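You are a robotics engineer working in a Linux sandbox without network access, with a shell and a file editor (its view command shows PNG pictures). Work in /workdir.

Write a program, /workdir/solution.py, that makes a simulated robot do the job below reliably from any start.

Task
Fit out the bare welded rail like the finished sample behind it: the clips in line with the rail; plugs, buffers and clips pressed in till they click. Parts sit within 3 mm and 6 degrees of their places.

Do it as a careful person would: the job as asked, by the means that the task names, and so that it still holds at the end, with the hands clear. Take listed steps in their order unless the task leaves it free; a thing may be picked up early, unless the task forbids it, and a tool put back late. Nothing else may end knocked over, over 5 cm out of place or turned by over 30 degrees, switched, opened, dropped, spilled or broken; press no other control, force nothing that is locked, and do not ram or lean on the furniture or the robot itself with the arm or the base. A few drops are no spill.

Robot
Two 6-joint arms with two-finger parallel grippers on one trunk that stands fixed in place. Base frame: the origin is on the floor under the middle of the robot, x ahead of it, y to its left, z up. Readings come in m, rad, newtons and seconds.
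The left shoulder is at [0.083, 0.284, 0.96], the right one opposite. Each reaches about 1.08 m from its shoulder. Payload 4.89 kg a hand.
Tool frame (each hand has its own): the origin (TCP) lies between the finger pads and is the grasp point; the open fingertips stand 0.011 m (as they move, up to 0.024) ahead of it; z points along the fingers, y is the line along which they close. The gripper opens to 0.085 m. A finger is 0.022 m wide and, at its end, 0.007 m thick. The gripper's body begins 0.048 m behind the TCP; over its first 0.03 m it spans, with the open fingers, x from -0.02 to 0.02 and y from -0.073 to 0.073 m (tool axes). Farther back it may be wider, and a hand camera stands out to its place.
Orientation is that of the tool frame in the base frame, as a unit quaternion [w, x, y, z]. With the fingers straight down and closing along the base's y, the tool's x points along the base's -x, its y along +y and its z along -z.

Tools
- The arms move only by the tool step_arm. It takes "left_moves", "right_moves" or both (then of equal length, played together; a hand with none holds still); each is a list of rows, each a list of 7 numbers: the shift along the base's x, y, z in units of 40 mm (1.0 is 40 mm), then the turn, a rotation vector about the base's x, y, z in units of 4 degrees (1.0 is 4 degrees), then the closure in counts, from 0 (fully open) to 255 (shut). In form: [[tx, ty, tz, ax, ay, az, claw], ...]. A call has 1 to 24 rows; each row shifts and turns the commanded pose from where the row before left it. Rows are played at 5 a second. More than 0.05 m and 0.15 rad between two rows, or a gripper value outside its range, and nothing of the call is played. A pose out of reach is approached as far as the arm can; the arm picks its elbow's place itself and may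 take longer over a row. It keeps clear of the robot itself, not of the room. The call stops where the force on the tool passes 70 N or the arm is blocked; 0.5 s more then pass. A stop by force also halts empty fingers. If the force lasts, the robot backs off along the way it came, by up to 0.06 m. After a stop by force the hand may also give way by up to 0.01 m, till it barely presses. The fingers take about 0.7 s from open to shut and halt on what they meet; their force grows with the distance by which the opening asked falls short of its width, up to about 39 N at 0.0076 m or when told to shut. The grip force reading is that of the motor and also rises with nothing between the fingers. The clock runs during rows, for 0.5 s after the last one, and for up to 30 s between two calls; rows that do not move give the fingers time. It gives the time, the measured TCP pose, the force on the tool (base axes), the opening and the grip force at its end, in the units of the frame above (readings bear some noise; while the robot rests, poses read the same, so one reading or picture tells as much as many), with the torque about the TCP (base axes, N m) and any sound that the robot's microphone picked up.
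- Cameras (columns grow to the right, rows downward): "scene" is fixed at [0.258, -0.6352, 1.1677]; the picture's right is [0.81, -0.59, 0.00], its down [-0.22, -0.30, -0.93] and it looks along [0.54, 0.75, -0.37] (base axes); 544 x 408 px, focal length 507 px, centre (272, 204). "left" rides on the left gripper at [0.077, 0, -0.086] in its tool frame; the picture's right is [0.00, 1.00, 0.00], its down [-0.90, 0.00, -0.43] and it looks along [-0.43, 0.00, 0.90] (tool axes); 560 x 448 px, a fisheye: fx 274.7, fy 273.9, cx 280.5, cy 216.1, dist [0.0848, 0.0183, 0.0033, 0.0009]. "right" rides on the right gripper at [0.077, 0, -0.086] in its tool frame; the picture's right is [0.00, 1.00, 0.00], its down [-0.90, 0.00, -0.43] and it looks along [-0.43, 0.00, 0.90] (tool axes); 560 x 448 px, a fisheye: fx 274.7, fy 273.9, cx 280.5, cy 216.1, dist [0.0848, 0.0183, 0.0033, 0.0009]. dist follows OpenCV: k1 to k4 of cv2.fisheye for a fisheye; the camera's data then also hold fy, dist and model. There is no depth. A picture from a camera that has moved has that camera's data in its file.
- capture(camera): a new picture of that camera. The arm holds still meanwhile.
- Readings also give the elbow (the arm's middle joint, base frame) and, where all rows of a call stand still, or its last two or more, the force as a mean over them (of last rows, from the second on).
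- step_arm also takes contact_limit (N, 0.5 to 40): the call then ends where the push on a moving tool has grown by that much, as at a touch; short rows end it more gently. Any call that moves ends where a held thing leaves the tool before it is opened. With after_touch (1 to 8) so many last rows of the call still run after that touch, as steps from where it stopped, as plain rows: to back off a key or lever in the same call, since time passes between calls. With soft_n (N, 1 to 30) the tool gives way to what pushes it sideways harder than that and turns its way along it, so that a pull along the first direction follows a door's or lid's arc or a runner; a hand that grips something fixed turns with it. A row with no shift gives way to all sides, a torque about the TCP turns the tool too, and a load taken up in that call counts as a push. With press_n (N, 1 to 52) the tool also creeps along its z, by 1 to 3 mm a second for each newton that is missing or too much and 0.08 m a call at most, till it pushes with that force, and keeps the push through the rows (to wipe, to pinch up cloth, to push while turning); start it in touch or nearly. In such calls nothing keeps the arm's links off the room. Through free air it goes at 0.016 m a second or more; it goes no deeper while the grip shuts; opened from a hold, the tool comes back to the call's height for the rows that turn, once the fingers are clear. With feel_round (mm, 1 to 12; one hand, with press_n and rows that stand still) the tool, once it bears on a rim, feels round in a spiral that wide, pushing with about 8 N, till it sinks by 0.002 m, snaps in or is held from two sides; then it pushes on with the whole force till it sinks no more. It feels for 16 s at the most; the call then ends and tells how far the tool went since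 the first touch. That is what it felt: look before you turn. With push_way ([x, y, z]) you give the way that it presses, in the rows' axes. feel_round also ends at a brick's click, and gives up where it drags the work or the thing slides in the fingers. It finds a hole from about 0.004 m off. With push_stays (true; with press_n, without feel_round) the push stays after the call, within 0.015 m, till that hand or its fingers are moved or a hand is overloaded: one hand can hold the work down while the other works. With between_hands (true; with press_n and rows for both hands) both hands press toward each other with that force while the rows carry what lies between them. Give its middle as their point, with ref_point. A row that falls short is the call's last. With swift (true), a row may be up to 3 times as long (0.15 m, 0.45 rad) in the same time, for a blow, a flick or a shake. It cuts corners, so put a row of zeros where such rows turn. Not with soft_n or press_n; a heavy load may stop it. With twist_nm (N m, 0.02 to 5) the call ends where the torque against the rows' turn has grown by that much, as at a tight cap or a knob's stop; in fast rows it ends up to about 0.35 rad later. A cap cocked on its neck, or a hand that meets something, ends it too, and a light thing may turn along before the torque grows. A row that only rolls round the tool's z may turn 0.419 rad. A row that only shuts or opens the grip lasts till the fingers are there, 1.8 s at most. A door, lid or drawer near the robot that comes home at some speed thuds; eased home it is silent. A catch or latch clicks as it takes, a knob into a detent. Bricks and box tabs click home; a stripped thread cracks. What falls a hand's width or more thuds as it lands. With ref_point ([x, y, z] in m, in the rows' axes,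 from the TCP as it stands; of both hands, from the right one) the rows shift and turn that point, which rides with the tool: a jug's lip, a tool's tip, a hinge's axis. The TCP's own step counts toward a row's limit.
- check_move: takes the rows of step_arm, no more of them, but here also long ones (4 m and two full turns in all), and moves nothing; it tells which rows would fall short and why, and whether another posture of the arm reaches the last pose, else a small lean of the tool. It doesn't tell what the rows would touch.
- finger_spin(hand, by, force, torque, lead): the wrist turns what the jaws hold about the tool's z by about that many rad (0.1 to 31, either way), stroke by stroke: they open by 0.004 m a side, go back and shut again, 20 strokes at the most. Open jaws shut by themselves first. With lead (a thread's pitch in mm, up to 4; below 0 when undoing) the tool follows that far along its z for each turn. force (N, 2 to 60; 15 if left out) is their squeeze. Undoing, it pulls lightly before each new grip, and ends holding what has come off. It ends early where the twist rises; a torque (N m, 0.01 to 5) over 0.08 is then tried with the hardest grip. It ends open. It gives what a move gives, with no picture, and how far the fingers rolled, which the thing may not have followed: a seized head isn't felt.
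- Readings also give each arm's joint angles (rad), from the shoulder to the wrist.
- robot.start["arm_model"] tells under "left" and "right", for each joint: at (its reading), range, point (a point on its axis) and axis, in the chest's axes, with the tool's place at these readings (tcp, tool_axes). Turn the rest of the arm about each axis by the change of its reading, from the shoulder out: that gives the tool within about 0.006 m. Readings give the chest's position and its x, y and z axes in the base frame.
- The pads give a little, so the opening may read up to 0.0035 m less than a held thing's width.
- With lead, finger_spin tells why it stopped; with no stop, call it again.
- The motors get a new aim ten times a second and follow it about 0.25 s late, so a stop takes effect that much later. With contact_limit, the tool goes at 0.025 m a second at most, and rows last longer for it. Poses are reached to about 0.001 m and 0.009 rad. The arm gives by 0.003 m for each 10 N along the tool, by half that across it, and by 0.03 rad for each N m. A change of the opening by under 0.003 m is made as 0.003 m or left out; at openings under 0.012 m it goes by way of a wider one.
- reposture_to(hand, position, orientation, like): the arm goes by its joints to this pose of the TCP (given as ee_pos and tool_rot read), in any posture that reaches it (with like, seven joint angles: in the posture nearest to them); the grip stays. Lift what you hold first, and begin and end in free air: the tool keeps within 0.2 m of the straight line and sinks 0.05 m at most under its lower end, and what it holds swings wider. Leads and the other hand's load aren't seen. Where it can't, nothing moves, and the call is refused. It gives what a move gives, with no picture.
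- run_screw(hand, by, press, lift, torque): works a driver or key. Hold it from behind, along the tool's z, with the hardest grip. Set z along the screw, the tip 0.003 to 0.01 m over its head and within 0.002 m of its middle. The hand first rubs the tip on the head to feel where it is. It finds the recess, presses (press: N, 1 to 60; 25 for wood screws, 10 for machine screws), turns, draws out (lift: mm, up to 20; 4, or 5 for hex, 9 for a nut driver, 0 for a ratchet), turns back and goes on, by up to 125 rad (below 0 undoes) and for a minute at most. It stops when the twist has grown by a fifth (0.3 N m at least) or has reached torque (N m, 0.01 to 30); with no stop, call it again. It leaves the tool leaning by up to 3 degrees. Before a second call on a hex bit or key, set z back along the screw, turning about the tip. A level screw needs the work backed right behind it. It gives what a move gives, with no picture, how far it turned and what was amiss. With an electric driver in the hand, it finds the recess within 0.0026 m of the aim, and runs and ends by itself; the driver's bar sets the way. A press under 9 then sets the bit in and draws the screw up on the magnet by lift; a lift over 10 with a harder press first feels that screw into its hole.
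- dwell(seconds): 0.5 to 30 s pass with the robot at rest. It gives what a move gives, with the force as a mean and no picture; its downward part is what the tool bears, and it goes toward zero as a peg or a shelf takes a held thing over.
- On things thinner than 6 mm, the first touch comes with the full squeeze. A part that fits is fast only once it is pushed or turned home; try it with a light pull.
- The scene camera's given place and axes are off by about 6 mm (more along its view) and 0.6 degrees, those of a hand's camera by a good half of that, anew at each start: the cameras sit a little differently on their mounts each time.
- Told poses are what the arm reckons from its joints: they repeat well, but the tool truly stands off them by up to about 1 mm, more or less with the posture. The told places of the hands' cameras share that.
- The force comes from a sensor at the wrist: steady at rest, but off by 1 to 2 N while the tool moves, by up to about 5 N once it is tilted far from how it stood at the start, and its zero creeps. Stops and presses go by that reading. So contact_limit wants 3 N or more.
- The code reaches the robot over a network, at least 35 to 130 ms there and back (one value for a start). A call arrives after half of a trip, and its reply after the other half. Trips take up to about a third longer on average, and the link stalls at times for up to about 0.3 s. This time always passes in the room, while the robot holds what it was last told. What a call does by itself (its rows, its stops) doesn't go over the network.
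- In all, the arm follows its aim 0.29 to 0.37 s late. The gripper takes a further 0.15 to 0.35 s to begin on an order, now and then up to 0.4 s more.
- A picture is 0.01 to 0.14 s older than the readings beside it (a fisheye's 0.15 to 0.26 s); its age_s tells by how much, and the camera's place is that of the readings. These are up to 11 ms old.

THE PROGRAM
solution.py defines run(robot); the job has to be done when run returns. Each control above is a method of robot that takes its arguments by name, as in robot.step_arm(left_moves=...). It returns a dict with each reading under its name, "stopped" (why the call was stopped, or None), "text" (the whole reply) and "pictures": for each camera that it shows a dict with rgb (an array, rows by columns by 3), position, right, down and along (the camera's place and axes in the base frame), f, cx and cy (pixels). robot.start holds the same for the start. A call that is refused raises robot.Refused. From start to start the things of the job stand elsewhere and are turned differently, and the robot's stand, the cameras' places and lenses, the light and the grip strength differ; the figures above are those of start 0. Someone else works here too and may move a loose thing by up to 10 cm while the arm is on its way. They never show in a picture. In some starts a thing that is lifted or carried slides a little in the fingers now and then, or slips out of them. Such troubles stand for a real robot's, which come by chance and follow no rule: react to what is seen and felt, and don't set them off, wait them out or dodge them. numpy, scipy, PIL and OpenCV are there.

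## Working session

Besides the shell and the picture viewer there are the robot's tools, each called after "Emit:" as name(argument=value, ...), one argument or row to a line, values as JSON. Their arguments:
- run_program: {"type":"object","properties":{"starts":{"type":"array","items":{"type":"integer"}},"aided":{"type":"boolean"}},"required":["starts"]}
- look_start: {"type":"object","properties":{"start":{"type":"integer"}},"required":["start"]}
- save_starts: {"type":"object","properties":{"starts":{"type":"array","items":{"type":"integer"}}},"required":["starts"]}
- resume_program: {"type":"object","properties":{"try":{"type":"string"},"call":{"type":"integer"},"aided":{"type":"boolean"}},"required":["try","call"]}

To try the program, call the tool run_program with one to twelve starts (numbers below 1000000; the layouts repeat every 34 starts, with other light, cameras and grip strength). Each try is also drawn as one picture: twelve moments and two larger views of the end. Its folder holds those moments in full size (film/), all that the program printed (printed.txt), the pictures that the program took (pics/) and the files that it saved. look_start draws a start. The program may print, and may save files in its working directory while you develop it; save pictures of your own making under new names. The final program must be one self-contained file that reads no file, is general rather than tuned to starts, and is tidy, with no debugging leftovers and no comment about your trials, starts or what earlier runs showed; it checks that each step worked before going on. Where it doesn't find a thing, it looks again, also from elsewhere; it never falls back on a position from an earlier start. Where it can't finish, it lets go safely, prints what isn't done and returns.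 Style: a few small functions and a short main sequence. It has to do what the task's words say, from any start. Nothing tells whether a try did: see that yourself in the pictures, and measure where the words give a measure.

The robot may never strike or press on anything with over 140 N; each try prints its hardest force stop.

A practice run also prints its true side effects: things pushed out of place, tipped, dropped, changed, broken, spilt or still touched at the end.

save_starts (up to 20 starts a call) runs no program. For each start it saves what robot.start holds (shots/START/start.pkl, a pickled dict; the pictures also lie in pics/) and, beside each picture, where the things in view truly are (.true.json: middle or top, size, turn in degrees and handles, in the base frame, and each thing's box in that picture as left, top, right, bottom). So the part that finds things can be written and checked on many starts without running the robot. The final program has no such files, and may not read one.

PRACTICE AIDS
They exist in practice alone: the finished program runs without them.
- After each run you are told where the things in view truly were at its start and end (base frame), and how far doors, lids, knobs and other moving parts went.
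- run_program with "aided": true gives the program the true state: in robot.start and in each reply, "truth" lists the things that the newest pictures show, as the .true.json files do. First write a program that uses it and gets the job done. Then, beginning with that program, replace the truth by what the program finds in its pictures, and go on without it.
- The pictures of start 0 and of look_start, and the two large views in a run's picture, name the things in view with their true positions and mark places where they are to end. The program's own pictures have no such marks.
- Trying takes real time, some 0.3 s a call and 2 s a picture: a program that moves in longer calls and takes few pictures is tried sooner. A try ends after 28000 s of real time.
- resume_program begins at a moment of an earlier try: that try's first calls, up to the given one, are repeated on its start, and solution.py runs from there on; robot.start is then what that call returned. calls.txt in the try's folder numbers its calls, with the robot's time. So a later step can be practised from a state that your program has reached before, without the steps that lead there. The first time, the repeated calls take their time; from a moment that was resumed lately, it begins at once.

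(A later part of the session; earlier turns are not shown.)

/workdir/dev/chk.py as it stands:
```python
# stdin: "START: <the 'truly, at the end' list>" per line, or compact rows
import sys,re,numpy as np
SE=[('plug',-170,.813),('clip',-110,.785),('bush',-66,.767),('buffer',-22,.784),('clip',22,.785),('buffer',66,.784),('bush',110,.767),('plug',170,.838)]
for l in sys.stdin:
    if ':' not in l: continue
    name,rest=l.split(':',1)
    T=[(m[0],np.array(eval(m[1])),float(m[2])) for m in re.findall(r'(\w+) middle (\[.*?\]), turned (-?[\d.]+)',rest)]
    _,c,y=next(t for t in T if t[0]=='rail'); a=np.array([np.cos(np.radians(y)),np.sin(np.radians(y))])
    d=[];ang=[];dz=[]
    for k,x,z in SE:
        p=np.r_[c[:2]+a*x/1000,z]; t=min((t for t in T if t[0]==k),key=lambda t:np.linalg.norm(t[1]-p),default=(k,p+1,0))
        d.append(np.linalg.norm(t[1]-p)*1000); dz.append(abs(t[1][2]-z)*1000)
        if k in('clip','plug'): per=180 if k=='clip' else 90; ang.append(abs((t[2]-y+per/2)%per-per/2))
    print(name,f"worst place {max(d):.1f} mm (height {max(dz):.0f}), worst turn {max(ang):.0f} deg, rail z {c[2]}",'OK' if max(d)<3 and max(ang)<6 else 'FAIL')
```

Emit:
run_program(
  starts=[173,174,175,176,177,178,179,180,181,182,183,185],
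  aided=false,
)

```text
start 173: the program ran to its end; ended at 564 s after 282 calls; force stops 0; side effects: none; picture: runs/029_start173/film.png
truly, at the start (base frame, m): welded rail middle [0.985, -0.022, 0.79], turned -97.0 degrees; collar bush middle [0.738, -0.024, 0.763], turned -43.0 degrees; collar bush middle [0.863, -0.033, 0.763], turned 21.0 degrees; tube plug middle [0.864, -0.217, 0.751], turned 63.0 degrees; rubber buffer middle [0.863, 0.257, 0.751], turned 137.0 degrees; cable clip middle [0.761, 0.147, 0.763], turned -81.0 degrees; tube plug middle [0.735, -0.352, 0.751], turned -174.0 degrees; rubber buffer middle [0.886, 0.079, 0.751], turned 130.0 degrees; cable clip middle [0.806, 0.009, 0.749], turned -67.0 degrees; clip block middle [0.757, 0.172, 0.749], turned -81.0 degrees; bush block middle [0.8, -0.15, 0.761], turned -90.0 degrees
truly, at the end (base frame, m): welded rail middle [0.984, -0.023, 0.79], turned -97.0 degrees; collar bush middle [0.993, 0.043, 0.767], turned -67.0 degrees; collar bush middle [0.971, -0.132, 0.767], turned -7.0 degrees; tube plug middle [1.005, 0.146, 0.813], turned 84.0 degrees; rubber buffer middle [0.976, -0.088, 0.784], turned 173.0 degrees; cable clip middle [0.982, -0.045, 0.785], turned -97.0 degrees; tube plug middle [0.963, -0.192, 0.838], turned 173.0 degrees; rubber buffer middle [0.987, -0.001, 0.784], turned 124.0 degrees; cable clip middle [0.998, 0.086, 0.785], turned 82.0 degrees
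Trouble: missed the plug
The rail is fitted out like the sample.

start 174: the program ran to its end; ended at 560 s after 292 calls; force stops 0; side effects: none; picture: runs/029_start174/film.png
truly, at the start (base frame, m): welded rail middle [0.855, 0.011, 0.79], turned -91.0 degrees; collar bush middle [0.706, 0.231, 0.763], turned -42.0 degrees; collar bush middle [0.705, 0.178, 0.763], turned -145.0 degrees; tube plug middle [0.746, -0.176, 0.751], turned 23.0 degrees; rubber buffer middle [0.708, 0.41, 0.751], turned 38.0 degrees; cable clip middle [0.817, 0.303, 0.763], turned -75.0 degrees; tube plug middle [0.643, -0.168, 0.751], turned 172.0 degrees; rubber buffer middle [0.626, -0.073, 0.751], turned 74.0 degrees; cable clip middle [0.767, 0.196, 0.749], turned 63.0 degrees; clip block middle [0.811, 0.327, 0.749], turned -75.0 degrees; bush block middle [0.7, -0.05, 0.761], turned -90.0 degrees
truly, at the end (base frame, m): welded rail middle [0.854, 0.011, 0.79], turned -90.0 degrees; collar bush middle [0.854, -0.099, 0.767], turned 88.0 degrees; collar bush middle [0.855, 0.076, 0.767], turned 171.0 degrees; tube plug middle [0.855, 0.181, 0.813], turned 90.0 degrees; rubber buffer middle [0.854, 0.033, 0.784], turned 134.0 degrees; cable clip middle [0.854, -0.011, 0.785], turned -90.0 degrees; tube plug middle [0.853, -0.159, 0.838], turned 180.0 degrees; rubber buffer middle [0.854, -0.055, 0.784], turned 142.0 degrees; cable clip middle [0.855, 0.121, 0.785], turned 90.0 degrees
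Trouble: missed the bush
The rail is fitted out like the sample.

start 175: the program ran to its end; ended at 536 s after 282 calls; force stops 0; side effects: none; picture: runs/029_start175/film.png
truly, at the start (base frame, m): welded rail middle [0.887, 0.055, 0.79], turned -90.0 degrees; collar bush middle [0.657, 0.079, 0.763], turned 123.0 degrees; collar bush middle [0.754, 0.008, 0.763], turned -89.0 degrees; tube plug middle [0.639, -0.242, 0.751], turned 14.0 degrees; rubber buffer middle [0.807, 0.036, 0.751], turned -128.0 degrees; cable clip middle [0.713, 0.249, 0.763], turned -108.0 degrees; tube plug middle [0.774, -0.146, 0.751], turned -69.0 degrees; rubber buffer middle [0.625, -0.079, 0.751], turned 46.0 degrees; cable clip middle [0.722, 0.126, 0.749], turned -59.0 degrees; bush block middle [0.7, -0.05, 0.761], turned -90.0 degrees; clip block middle [0.72, 0.273, 0.749], turned -108.0 degrees
truly, at the end (base frame, m): welded rail middle [0.887, 0.055, 0.79], turned -90.0 degrees; collar bush middle [0.886, 0.12, 0.767], turned 48.0 degrees; collar bush middle [0.887, -0.056, 0.767], turned -89.0 degrees; tube plug middle [0.886, -0.115, 0.838], turned -1.0 degrees; rubber buffer middle [0.887, 0.077, 0.784], turned 151.0 degrees; cable clip middle [0.887, 0.033, 0.785], turned -89.0 degrees; tube plug middle [0.887, 0.225, 0.813], turned 0.0 degrees; rubber buffer middle [0.887, -0.011, 0.784], turned -20.0 degrees; cable clip middle [0.887, 0.165, 0.785], turned 90.0 degrees; clip block middle [0.72, 0.273, 0.749], turned -108.0 degrees
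Trouble: the buffer is no longer where it was
The rail is fitted out like the sample.

start 176: the program ran to its end; ended at 446 s after 243 calls; force stops 0; side effects: none; picture: runs/029_start176/film.png
truly, at the start (base frame, m): welded rail middle [0.901, -0.018, 0.79], turned 86.0 degrees; collar bush middle [0.62, -0.138, 0.763], turned -117.0 degrees; collar bush middle [0.662, -0.25, 0.763], turned 30.0 degrees; tube plug middle [0.903, -0.278, 0.751], turned 154.0 degrees; rubber buffer middle [0.638, 0.269, 0.751], turned -34.0 degrees; cable clip middle [0.742, 0.166, 0.763], turned -101.0 degrees; tube plug middle [0.76, -0.33, 0.751], turned 0.0 degrees; rubber buffer middle [0.818, 0.017, 0.751], turned -46.0 degrees; cable clip middle [0.692, -0.03, 0.749], turned 56.0 degrees; bush block middle [0.7, -0.15, 0.761], turned -90.0 degrees; clip block middle [0.747, 0.191, 0.749], turned -101.0 degrees
truly, at the end (base frame, m): welded rail middle [0.9, -0.018, 0.79], turned 85.0 degrees; collar bush middle [0.909, 0.092, 0.767], turned -103.0 degrees; collar bush middle [0.895, -0.084, 0.767], turned 70.0 degrees; tube plug middle [0.914, 0.151, 0.838], turned 85.0 degrees; rubber buffer middle [0.905, 0.048, 0.784], turned 161.0 degrees; cable clip middle [0.902, 0.004, 0.785], turned -95.0 degrees; tube plug middle [0.886, -0.188, 0.813], turned -5.0 degrees; rubber buffer middle [0.898, -0.04, 0.784], turned -171.0 degrees; cable clip middle [0.891, -0.128, 0.785], turned 85.0 degrees
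The rail is fitted out like the sample.

start 177: the program ran to its end; ended at 565 s after 324 calls; force stops 0; side effects: none; picture: runs/029_start177/film.png
truly, at the start (base frame, m): welded rail middle [0.993, -0.063, 0.79], turned 103.0 degrees; collar bush middle [0.793, -0.06, 0.763], turned -81.0 degrees; collar bush middle [0.72, 0.019, 0.763], turned 124.0 degrees; tube plug middle [0.793, -0.356, 0.751], turned -110.0 degrees; rubber buffer middle [0.916, 0.201, 0.751], turned -66.0 degrees; cable clip middle [0.862, 0.051, 0.749], turned 65.0 degrees; tube plug middle [0.749, -0.25, 0.751], turned -31.0 degrees; rubber buffer middle [0.861, 0.291, 0.751], turned -79.0 degrees; cable clip middle [0.805, -0.003, 0.749], turned 109.0 degrees; clip block middle [0.8, 0.15, 0.749], turned -90.0 degrees; bush block middle [0.8, -0.15, 0.761], turned -90.0 degrees
truly, at the end (base frame, m): welded rail middle [0.995, -0.062, 0.79], turned 103.0 degrees; collar bush middle [1.011, -0.127, 0.767], turned -93.0 degrees; collar bush middle [0.97, 0.044, 0.767], turned 161.0 degrees; tube plug middle [1.034, -0.228, 0.813], turned -77.0 degrees; rubber buffer middle [1.0, -0.084, 0.784], turned -117.0 degrees; cable clip middle [1.02, -0.169, 0.785], turned 104.0 degrees; tube plug middle [0.956, 0.103, 0.838], turned 14.0 degrees; rubber buffer middle [0.98, 0.002, 0.784], turned 161.0 degrees; cable clip middle [0.99, -0.041, 0.785], turned 104.0 degrees
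The rail is fitted out like the sample.

start 178: the program ran to its end; ended at 417 s after 238 calls; force stops 0; side effects: none; picture: runs/029_start178/film.png
truly, at the start (base frame, m): welded rail middle [0.89, 0.087, 0.79], turned -86.0 degrees; collar bush middle [0.626, 0.01, 0.763], turned -151.0 degrees; collar bush middle [0.74, -0.177, 0.763], turned 133.0 degrees; tube plug middle [0.785, 0.122, 0.751], turned 1.0 degrees; rubber buffer middle [0.784, 0.393, 0.751], turned -42.0 degrees; cable clip middle [0.691, 0.275, 0.763], turned -106.0 degrees; tube plug middle [0.879, -0.213, 0.751], turned -118.0 degrees; rubber buffer middle [0.61, 0.304, 0.751], turned -36.0 degrees; cable clip middle [0.79, 0.07, 0.749], turned -70.0 degrees; clip block middle [0.698, 0.299, 0.749], turned -106.0 degrees; bush block middle [0.7, 0.0, 0.761], turned -90.0 degrees
truly, at the end (base frame, m): welded rail middle [0.888, 0.087, 0.79], turned -86.0 degrees; collar bush middle [0.883, 0.152, 0.767], turned 171.0 degrees; collar bush middle [0.896, -0.022, 0.767], turned 134.0 degrees; tube plug middle [0.876, 0.257, 0.813], turned 4.0 degrees; rubber buffer middle [0.892, 0.021, 0.784], turned -178.0 degrees; cable clip middle [0.889, 0.065, 0.785], turned -86.0 degrees; tube plug middle [0.9, -0.082, 0.838], turned -86.0 degrees; rubber buffer middle [0.886, 0.109, 0.784], turned 138.0 degrees; cable clip middle [0.88, 0.197, 0.785], turned 94.0 degrees; clip block middle [0.698, 0.299, 0.749], turned -106.0 degrees
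The rail is fitted out like the sample.

start 179: the program ran to its end; ended at 859 s after 422 calls; force stops 0; side effects: none; picture: runs/029_start179/film.png
truly, at the start (base frame, m): welded rail middle [0.954, -0.036, 0.79], turned 89.0 degrees; collar bush middle [0.807, 0.043, 0.763], turned 1.0 degrees; collar bush middle [0.8, -0.203, 0.763], turned 160.0 degrees; tube plug middle [0.955, -0.334, 0.751], turned 37.0 degrees; rubber buffer middle [0.827, 0.116, 0.751], turned -32.0 degrees; cable clip middle [0.717, 0.178, 0.763], turned -67.0 degrees; tube plug middle [0.71, -0.245, 0.751], turned 38.0 degrees; rubber buffer middle [0.779, -0.009, 0.751], turned -51.0 degrees; cable clip middle [0.855, -0.019, 0.749], turned -107.0 degrees; clip block middle [0.708, 0.201, 0.749], turned -67.0 degrees; bush block middle [0.75, -0.1, 0.761], turned -90.0 degrees
truly, at the end (base frame, m): welded rail middle [0.952, -0.036, 0.79], turned 88.0 degrees; collar bush middle [0.955, 0.074, 0.767], turned -2.0 degrees; collar bush middle [0.95, -0.102, 0.767], turned -139.0 degrees; tube plug middle [0.957, 0.134, 0.838], turned 89.0 degrees; rubber buffer middle [0.951, -0.058, 0.784], turned -176.0 degrees; cable clip middle [0.952, -0.014, 0.785], turned -91.0 degrees; tube plug middle [0.946, -0.206, 0.813], turned 88.0 degrees; rubber buffer middle [0.954, 0.03, 0.784], turned 161.0 degrees; cable clip middle [0.948, -0.146, 0.785], turned 88.0 degrees
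Trouble: the left arm did not arrive: stopped in row 6 (left hand): the held thing left the tool; the commanded pose is now the measured one
Trouble: the right arm did not arrive: stopped in row 21 (right hand): the held thing left the tool; the commanded pose is now the measured one
The rail is fitted out like the sample.

start 180: the program ran to its end; ended at 645 s after 324 calls; force stops 0; side effects: none; picture: runs/029_start180/film.png
truly, at the start (base frame, m): welded rail middle [0.868, -0.113, 0.79], turned 77.0 degrees; collar bush middle [0.748, -0.081, 0.763], turned 174.0 degrees; collar bush middle [0.66, -0.38, 0.763], turned 103.0 degrees; tube plug middle [0.727, -0.321, 0.751], turned 68.0 degrees; rubber buffer middle [0.649, 0.145, 0.751], turned -23.0 degrees; cable clip middle [0.802, 0.134, 0.749], turned 21.0 degrees; tube plug middle [0.684, -0.25, 0.751], turned -60.0 degrees; rubber buffer middle [0.7, -0.035, 0.751], turned -8.0 degrees; cable clip middle [0.714, 0.009, 0.749], turned 95.0 degrees; clip block middle [0.7, 0.15, 0.749], turned -90.0 degrees; bush block middle [0.7, -0.15, 0.761], turned -90.0 degrees
truly, at the end (base frame, m): welded rail middle [0.866, -0.114, 0.79], turned 77.0 degrees; collar bush middle [0.852, -0.179, 0.767], turned -156.0 degrees; collar bush middle [0.89, -0.007, 0.767], turned 119.0 degrees; tube plug middle [0.829, -0.28, 0.813], turned 78.0 degrees; rubber buffer middle [0.881, -0.05, 0.784], turned 136.0 degrees; cable clip middle [0.842, -0.222, 0.785], turned 78.0 degrees; tube plug middle [0.903, 0.052, 0.838], turned -13.0 degrees; rubber buffer middle [0.861, -0.136, 0.784], turned -121.0 degrees; cable clip middle [0.871, -0.093, 0.785], turned 78.0 degrees
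The rail is fitted out like the sample.

start 181: the program ran to its end; ended at 636 s after 347 calls; force stops 0; side effects: none; picture: runs/029_start181/film.png
truly, at the start (base frame, m): welded rail middle [0.852, 0.011, 0.79], turned -91.0 degrees; collar bush middle [0.938, 0.108, 0.763], turned 27.0 degrees; collar bush middle [0.769, -0.13, 0.763], turned -132.0 degrees; tube plug middle [0.766, -0.228, 0.751], turned 73.0 degrees; rubber buffer middle [0.775, 0.221, 0.751], turned -5.0 degrees; cable clip middle [0.678, 0.159, 0.763], turned -86.0 degrees; tube plug middle [0.747, -0.413, 0.751], turned 90.0 degrees; rubber buffer middle [0.783, -0.026, 0.751], turned 159.0 degrees; cable clip middle [0.759, 0.164, 0.749], turned 109.0 degrees; clip block middle [0.676, 0.184, 0.749], turned -86.0 degrees; bush block middle [0.7, -0.1, 0.761], turned -90.0 degrees
truly, at the end (base frame, m): welded rail middle [0.85, 0.01, 0.79], turned -90.0 degrees; collar bush middle [0.85, 0.076, 0.767], turned -21.0 degrees; collar bush middle [0.85, -0.1, 0.767], turned -77.0 degrees; tube plug middle [0.85, 0.18, 0.813], turned 90.0 degrees; rubber buffer middle [0.85, 0.032, 0.784], turned 168.0 degrees; cable clip middle [0.85, -0.012, 0.785], turned -90.0 degrees; tube plug middle [0.85, -0.16, 0.838], turned 90.0 degrees; rubber buffer middle [0.85, -0.056, 0.784], turned -130.0 degrees; cable clip middle [0.85, 0.12, 0.785], turned 91.0 degrees
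Trouble: missed the bush
The rail is fitted out like the sample.

start 182: the program ran to its end; ended at 779 s after 475 calls; force stops 0; side effects: none; picture: runs/029_start182/film.png
truly, at the start (base frame, m): welded rail middle [0.896, 0.035, 0.79], turned -77.0 degrees; collar bush middle [0.753, -0.216, 0.763], turned -16.0 degrees; collar bush middle [0.76, 0.04, 0.763], turned -93.0 degrees; tube plug middle [0.687, -0.305, 0.751], turned -92.0 degrees; rubber buffer middle [0.649, 0.245, 0.751], turned -65.0 degrees; cable clip middle [0.7, 0.225, 0.763], turned -90.0 degrees; tube plug middle [0.758, -0.148, 0.751], turned 88.0 degrees; rubber buffer middle [0.763, 0.337, 0.751], turned 98.0 degrees; cable clip middle [0.701, 0.047, 0.749], turned -37.0 degrees; clip block middle [0.7, 0.25, 0.749], turned -90.0 degrees; bush block middle [0.7, -0.05, 0.761], turned -90.0 degrees
truly, at the end (base frame, m): welded rail middle [0.894, 0.033, 0.79], turned -77.0 degrees; collar bush middle [0.918, -0.074, 0.767], turned -18.0 degrees; collar bush middle [0.879, 0.097, 0.767], turned -123.0 degrees; tube plug middle [0.931, -0.132, 0.838], turned -77.0 degrees; rubber buffer middle [0.908, -0.031, 0.784], turned -174.0 degrees; cable clip middle [0.899, 0.012, 0.785], turned -77.0 degrees; tube plug middle [0.856, 0.199, 0.813], turned 103.0 degrees; rubber buffer middle [0.889, 0.055, 0.784], turned 148.0 degrees; cable clip middle [0.869, 0.141, 0.785], turned 103.0 degrees; clip block middle [0.7, 0.25, 0.749], turned -90.0 degrees
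Trouble: the buffer does not go into its hole
The rail is fitted out like the sample.

start 183: the program ran to its end; ended at 494 s after 258 calls; force stops 0; side effects: none; picture: runs/029_start183/film.png
truly, at the start (base frame, m): welded rail middle [0.999, -0.056, 0.79], turned -88.0 degrees; collar bush middle [0.758, -0.062, 0.763], turned -122.0 degrees; collar bush middle [0.738, 0.108, 0.763], turned 60.0 degrees; tube plug middle [0.826, -0.029, 0.751], turned -121.0 degrees; rubber buffer middle [0.735, 0.255, 0.751], turned -51.0 degrees; cable clip middle [0.828, 0.133, 0.763], turned -83.0 degrees; tube plug middle [0.869, -0.441, 0.751], turned -32.0 degrees; rubber buffer middle [0.958, 0.364, 0.751], turned -94.0 degrees; cable clip middle [0.834, 0.084, 0.763], turned -83.0 degrees; bush block middle [0.8, -0.15, 0.761], turned -90.0 degrees; clip block middle [0.825, 0.158, 0.749], turned -83.0 degrees
truly, at the end (base frame, m): welded rail middle [0.999, -0.056, 0.79], turned -88.0 degrees; collar bush middle [0.997, 0.01, 0.767], turned -159.0 degrees; collar bush middle [1.003, -0.167, 0.767], turned 18.0 degrees; tube plug middle [0.993, 0.114, 0.813], turned -88.0 degrees; rubber buffer middle [0.998, -0.034, 0.784], turned 146.0 degrees; cable clip middle [0.995, 0.054, 0.785], turned -88.0 degrees; tube plug middle [1.004, -0.226, 0.838], turned 2.0 degrees; rubber buffer middle [1.001, -0.122, 0.784], turned -172.0 degrees; cable clip middle [1.0, -0.078, 0.785], turned -88.0 degrees
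The rail is fitted out like the sample.

start 185: the program ran to its end; ended at 509 s after 271 calls; force stops 0; side effects: none; picture: runs/029_start185/film.png
truly, at the start (base frame, m): welded rail middle [0.83, 0.073, 0.79], turned -88.0 degrees; collar bush middle [0.717, -0.142, 0.763], turned -115.0 degrees; collar bush middle [0.934, 0.119, 0.763], turned -159.0 degrees; tube plug middle [0.638, -0.223, 0.751], turned -41.0 degrees; rubber buffer middle [0.751, 0.05, 0.751], turned 64.0 degrees; cable clip middle [0.701, 0.226, 0.763], turned -109.0 degrees; tube plug middle [0.766, -0.244, 0.751], turned 172.0 degrees; rubber buffer middle [0.85, 0.324, 0.751], turned -118.0 degrees; cable clip middle [0.705, 0.036, 0.749], turned -177.0 degrees; clip block middle [0.709, 0.249, 0.749], turned -109.0 degrees; bush block middle [0.7, -0.05, 0.761], turned -90.0 degrees
truly, at the end (base frame, m): welded rail middle [0.825, 0.072, 0.79], turned -88.0 degrees; collar bush middle [0.822, 0.137, 0.767], turned -144.0 degrees; collar bush middle [0.83, -0.039, 0.767], turned -151.0 degrees; tube plug middle [0.818, 0.241, 0.813], turned 2.0 degrees; rubber buffer middle [0.824, 0.094, 0.784], turned -158.0 degrees; cable clip middle [0.826, 0.05, 0.785], turned -87.0 degrees; tube plug middle [0.832, -0.098, 0.838], turned -178.0 degrees; rubber buffer middle [0.828, 0.006, 0.784], turned -158.0 degrees; cable clip middle [0.821, 0.181, 0.785], turned 92.0 degrees; clip block middle [0.709, 0.249, 0.749], turned -109.0 degrees
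The rail is fitted out like the sample.
```

```bash
cd /workdir; python3 dev/chk.py <<'E'
173: welded rail middle [0.984, -0.023, 0.79], turned -97.0 degrees; collar bush middle [0.993, 0.043, 0.767], turned -67.0 degrees; collar bush middle [0.971, -0.132, 0.767], turned -7.0 degrees; tube plug middle [1.005, 0.146, 0.813], turned 84.0 degrees; rubber buffer middle [0.976, -0.088, 0.784], turned 173.0 degrees; cable clip middle [0.982, -0.045, 0.785], turned -97.0 degrees; tube plug middle [0.963, -0.192, 0.838], turned 173.0 degrees; rubber buffer middle [0.987, -0.001, 0.784], turned 124.0 degrees; cable clip middle [0.998, 0.086, 0.785], turned 82.0 degrees
174: welded rail middle [0.854, 0.011, 0.79], turned -90.0 degrees; collar bush middle [0.854, -0.099, 0.767], turned 88.0 degrees; collar bush middle [0.855, 0.076, 0.767], turned 171.0 degrees; tube plug middle [0.855, 0.181, 0.813], turned 90.0 degrees; rubber buffer middle [0.854, 0.033, 0.784], turned 134.0 degrees; cable clip middle [0.854, -0.011, 0.785], turned -90.0 degrees; tube plug middle [0.853, -0.159, 0.838], turned 180.0 degrees; rubber buffer middle [0.854, -0.055, 0.784], turned 142.0 degrees; cable clip middle [0.855, 0.121, 0.785], turned 90.0 degrees
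175: welded rail middle [0.887, 0.055, 0.79], turned -90.0 degrees; collar bush middle [0.886, 0.12, 0.767], turned 48.0 degrees; collar bush middle [0.887, -0.056, 0.767], turned -89.0 degrees; tube plug middle [0.886, -0.115, 0.838], turned -1.0 degrees; rubber buffer middle [0.887, 0.077, 0.784], turned 151.0 degrees; cable clip middle [0.887, 0.033, 0.785], turned -89.0 degrees; tube plug middle [0.887, 0.225, 0.813], turned 0.0 degrees; rubber buffer middle [0.887, -0.011, 0.784], turned -20.0 degrees; cable clip middle [0.887, 0.165, 0.785], turned 90.0 degrees
176: welded rail middle [0.9, -0.018, 0.79], turned 85.0 degrees; collar bush middle [0.909, 0.092, 0.767], turned -103.0 degrees; collar bush middle [0.895, -0.084, 0.767], turned 70.0 degrees; tube plug middle [0.914, 0.151, 0.838], turned 85.0 degrees; rubber buffer middle [0.905, 0.048, 0.784], turned 161.0 degrees; cable clip middle [0.902, 0.004, 0.785], turned -95.0 degrees; tube plug middle [0.886, -0.188, 0.813], turned -5.0 degrees; rubber buffer middle [0.898, -0.04, 0.784], turned -171.0 degrees; cable clip middle [0.891, -0.128, 0.785], turned 85.0 degrees
177: welded rail middle [0.995, -0.062, 0.79], turned 103.0 degrees; collar bush middle [1.011, -0.127, 0.767], turned -93.0 degrees; collar bush middle [0.97, 0.044, 0.767], turned 161.0 degrees; tube plug middle [1.034, -0.228, 0.813], turned -77.0 degrees; rubber buffer middle [1.0, -0.084, 0.784], turned -117.0 degrees; cable clip middle [1.02, -0.169, 0.785], turned 104.0 degrees; tube plug middle [0.956, 0.103, 0.838], turned 14.0 degrees; rubber buffer middle [0.98, 0.002, 0.784], turned 161.0 degrees; cable clip middle [0.99, -0.041, 0.785], turned 104.0 degrees
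178: welded rail middle [0.888, 0.087, 0.79], turned -86.0 degrees; collar bush middle [0.883, 0.152, 0.767], turned 171.0 degrees; collar bush middle [0.896, -0.022, 0.767], turned 134.0 degrees; tube plug middle [0.876, 0.257, 0.813], turned 4.0 degrees; rubber buffer middle [0.892, 0.021, 0.784], turned -178.0 degrees; cable clip middle [0.889, 0.065, 0.785], turned -86.0 degrees; tube plug middle [0.9, -0.082, 0.838], turned -86.0 degrees; rubber buffer middle [0.886, 0.109, 0.784], turned 138.0 degrees; cable clip middle [0.88, 0.197, 0.785], turned 94.0 degrees
179: welded rail middle [0.952, -0.036, 0.79], turned 88.0 degrees; collar bush middle [0.955, 0.074, 0.767], turned -2.0 degrees; collar bush middle [0.95, -0.102, 0.767], turned -139.0 degrees; tube plug middle [0.957, 0.134, 0.838], turned 89.0 degrees; rubber buffer middle [0.951, -0.058, 0.784], turned -176.0 degrees; cable clip middle [0.952, -0.014, 0.785], turned -91.0 degrees; tube plug middle [0.946, -0.206, 0.813], turned 88.0 degrees; rubber buffer middle [0.954, 0.03, 0.784], turned 161.0 degrees; cable clip middle [0.948, -0.146, 0.785], turned 88.0 degrees
180: welded rail middle [0.866, -0.114, 0.79], turned 77.0 degrees; collar bush middle [0.852, -0.179, 0.767], turned -156.0 degrees; collar bush middle [0.89, -0.007, 0.767], turned 119.0 degrees; tube plug middle [0.829, -0.28, 0.813], turned 78.0 degrees; rubber buffer middle [0.881, -0.05, 0.784], turned 136.0 degrees; cable clip middle [0.842, -0.222, 0.785], turned 78.0 degrees; tube plug middle [0.903, 0.052, 0.838], turned -13.0 degrees; rubber buffer middle [0.861, -0.136, 0.784], turned -121.0 degrees; cable clip middle [0.871, -0.093, 0.785], turned 78.0 degrees
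181: welded rail middle [0.85, 0.01, 0.79], turned -90.0 degrees; collar bush middle [0.85, 0.076, 0.767], turned -21.0 degrees; collar bush middle [0.85, -0.1, 0.767], turned -77.0 degrees; tube plug middle [0.85, 0.18, 0.813], turned 90.0 degrees; rubber buffer middle [0.85, 0.032, 0.784], turned 168.0 degrees; cable clip middle [0.85, -0.012, 0.785], turned -90.0 degrees; tube plug middle [0.85, -0.16, 0.838], turned 90.0 degrees; rubber buffer middle [0.85, -0.056, 0.784], turned -130.0 degrees; cable clip middle [0.85, 0.12, 0.785], turned 91.0 degrees
182: welded rail middle [0.894, 0.033, 0.79], turned -77.0 degrees; collar bush middle [0.918, -0.074, 0.767], turned -18.0 degrees; collar bush middle [0.879, 0.097, 0.767], turned -123.0 degrees; tube plug middle [0.931, -0.132, 0.838], turned -77.0 degrees; rubber buffer middle [0.908, -0.031, 0.784], turned -174.0 degrees; cable clip middle [0.899, 0.012, 0.785], turned -77.0 degrees; tube plug middle [0.856, 0.199, 0.813], turned 103.0 degrees; rubber buffer middle [0.889, 0.055, 0.784], turned 148.0 degrees; cable clip middle [0.869, 0.141, 0.785], turned 103.0 degrees
183: welded rail middle [0.999, -0.056, 0.79], turned -88.0 degrees; collar bush middle [0.997, 0.01, 0.767], turned -159.0 degrees; collar bush middle [1.003, -0.167, 0.767], turned 18.0 degrees; tube plug middle [0.993, 0.114, 0.813], turned -88.0 degrees; rubber buffer middle [0.998, -0.034, 0.784], turned 146.0 degrees; cable clip middle [0.995, 0.054, 0.785], turned -88.0 degrees; tube plug middle [1.004, -0.226, 0.838], turned 2.0 degrees; rubber buffer middle [1.001, -0.122, 0.784], turned -172.0 degrees; cable clip middle [1.0, -0.078, 0.785], turned -88.0 degrees
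185: welded rail middle [0.825, 0.072, 0.79], turned -88.0 degrees; collar bush middle [0.822, 0.137, 0.767], turned -144.0 degrees; collar bush middle [0.83, -0.039, 0.767], turned -151.0 degrees; tube plug middle [0.818, 0.241, 0.813], turned 2.0 degrees; rubber buffer middle [0.824, 0.094, 0.784], turned -158.0 degrees; cable clip middle [0.826, 0.05, 0.785], turned -87.0 degrees; tube plug middle [0.832, -0.098, 0.838], turned -178.0 degrees; rubber buffer middle [0.828, 0.006, 0.784], turned -158.0 degrees; cable clip middle [0.821, 0.181, 0.785], turned 92.0 degrees
E
cmp solution.py runs/029_start173/solution.py && cmp solution.py final_v8.py && echo "solution.py is the tried build"
```

```text
173 worst place 1.1 mm (height 0), worst turn 1 deg, rail z 0.79 OK
174 worst place 1.4 mm (height 0), worst turn 0 deg, rail z 0.79 OK
175 worst place 1.4 mm (height 0), worst turn 1 deg, rail z 0.79 OK
176 worst place 1.0 mm (height 0), worst turn 0 deg, rail z 0.79 OK
177 worst place 1.3 mm (height 0), worst turn 1 deg, rail z 0.79 OK
178 worst place 0.9 mm (height 0), worst turn 0 deg, rail z 0.79 OK
179 worst place 0.9 mm (height 0), worst turn 1 deg, rail z 0.79 OK
180 worst place 1.3 mm (height 0), worst turn 1 deg, rail z 0.79 OK
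181 worst place 0.0 mm (height 0), worst turn 1 deg, rail z 0.79 OK
182 worst place 1.4 mm (height 0), worst turn 0 deg, rail z 0.79 OK
183 worst place 1.1 mm (height 0), worst turn 0 deg, rail z 0.79 OK
185 worst place 1.6 mm (height 0), worst turn 1 deg, rail z 0.79 OK
solution.py is the tried build
```

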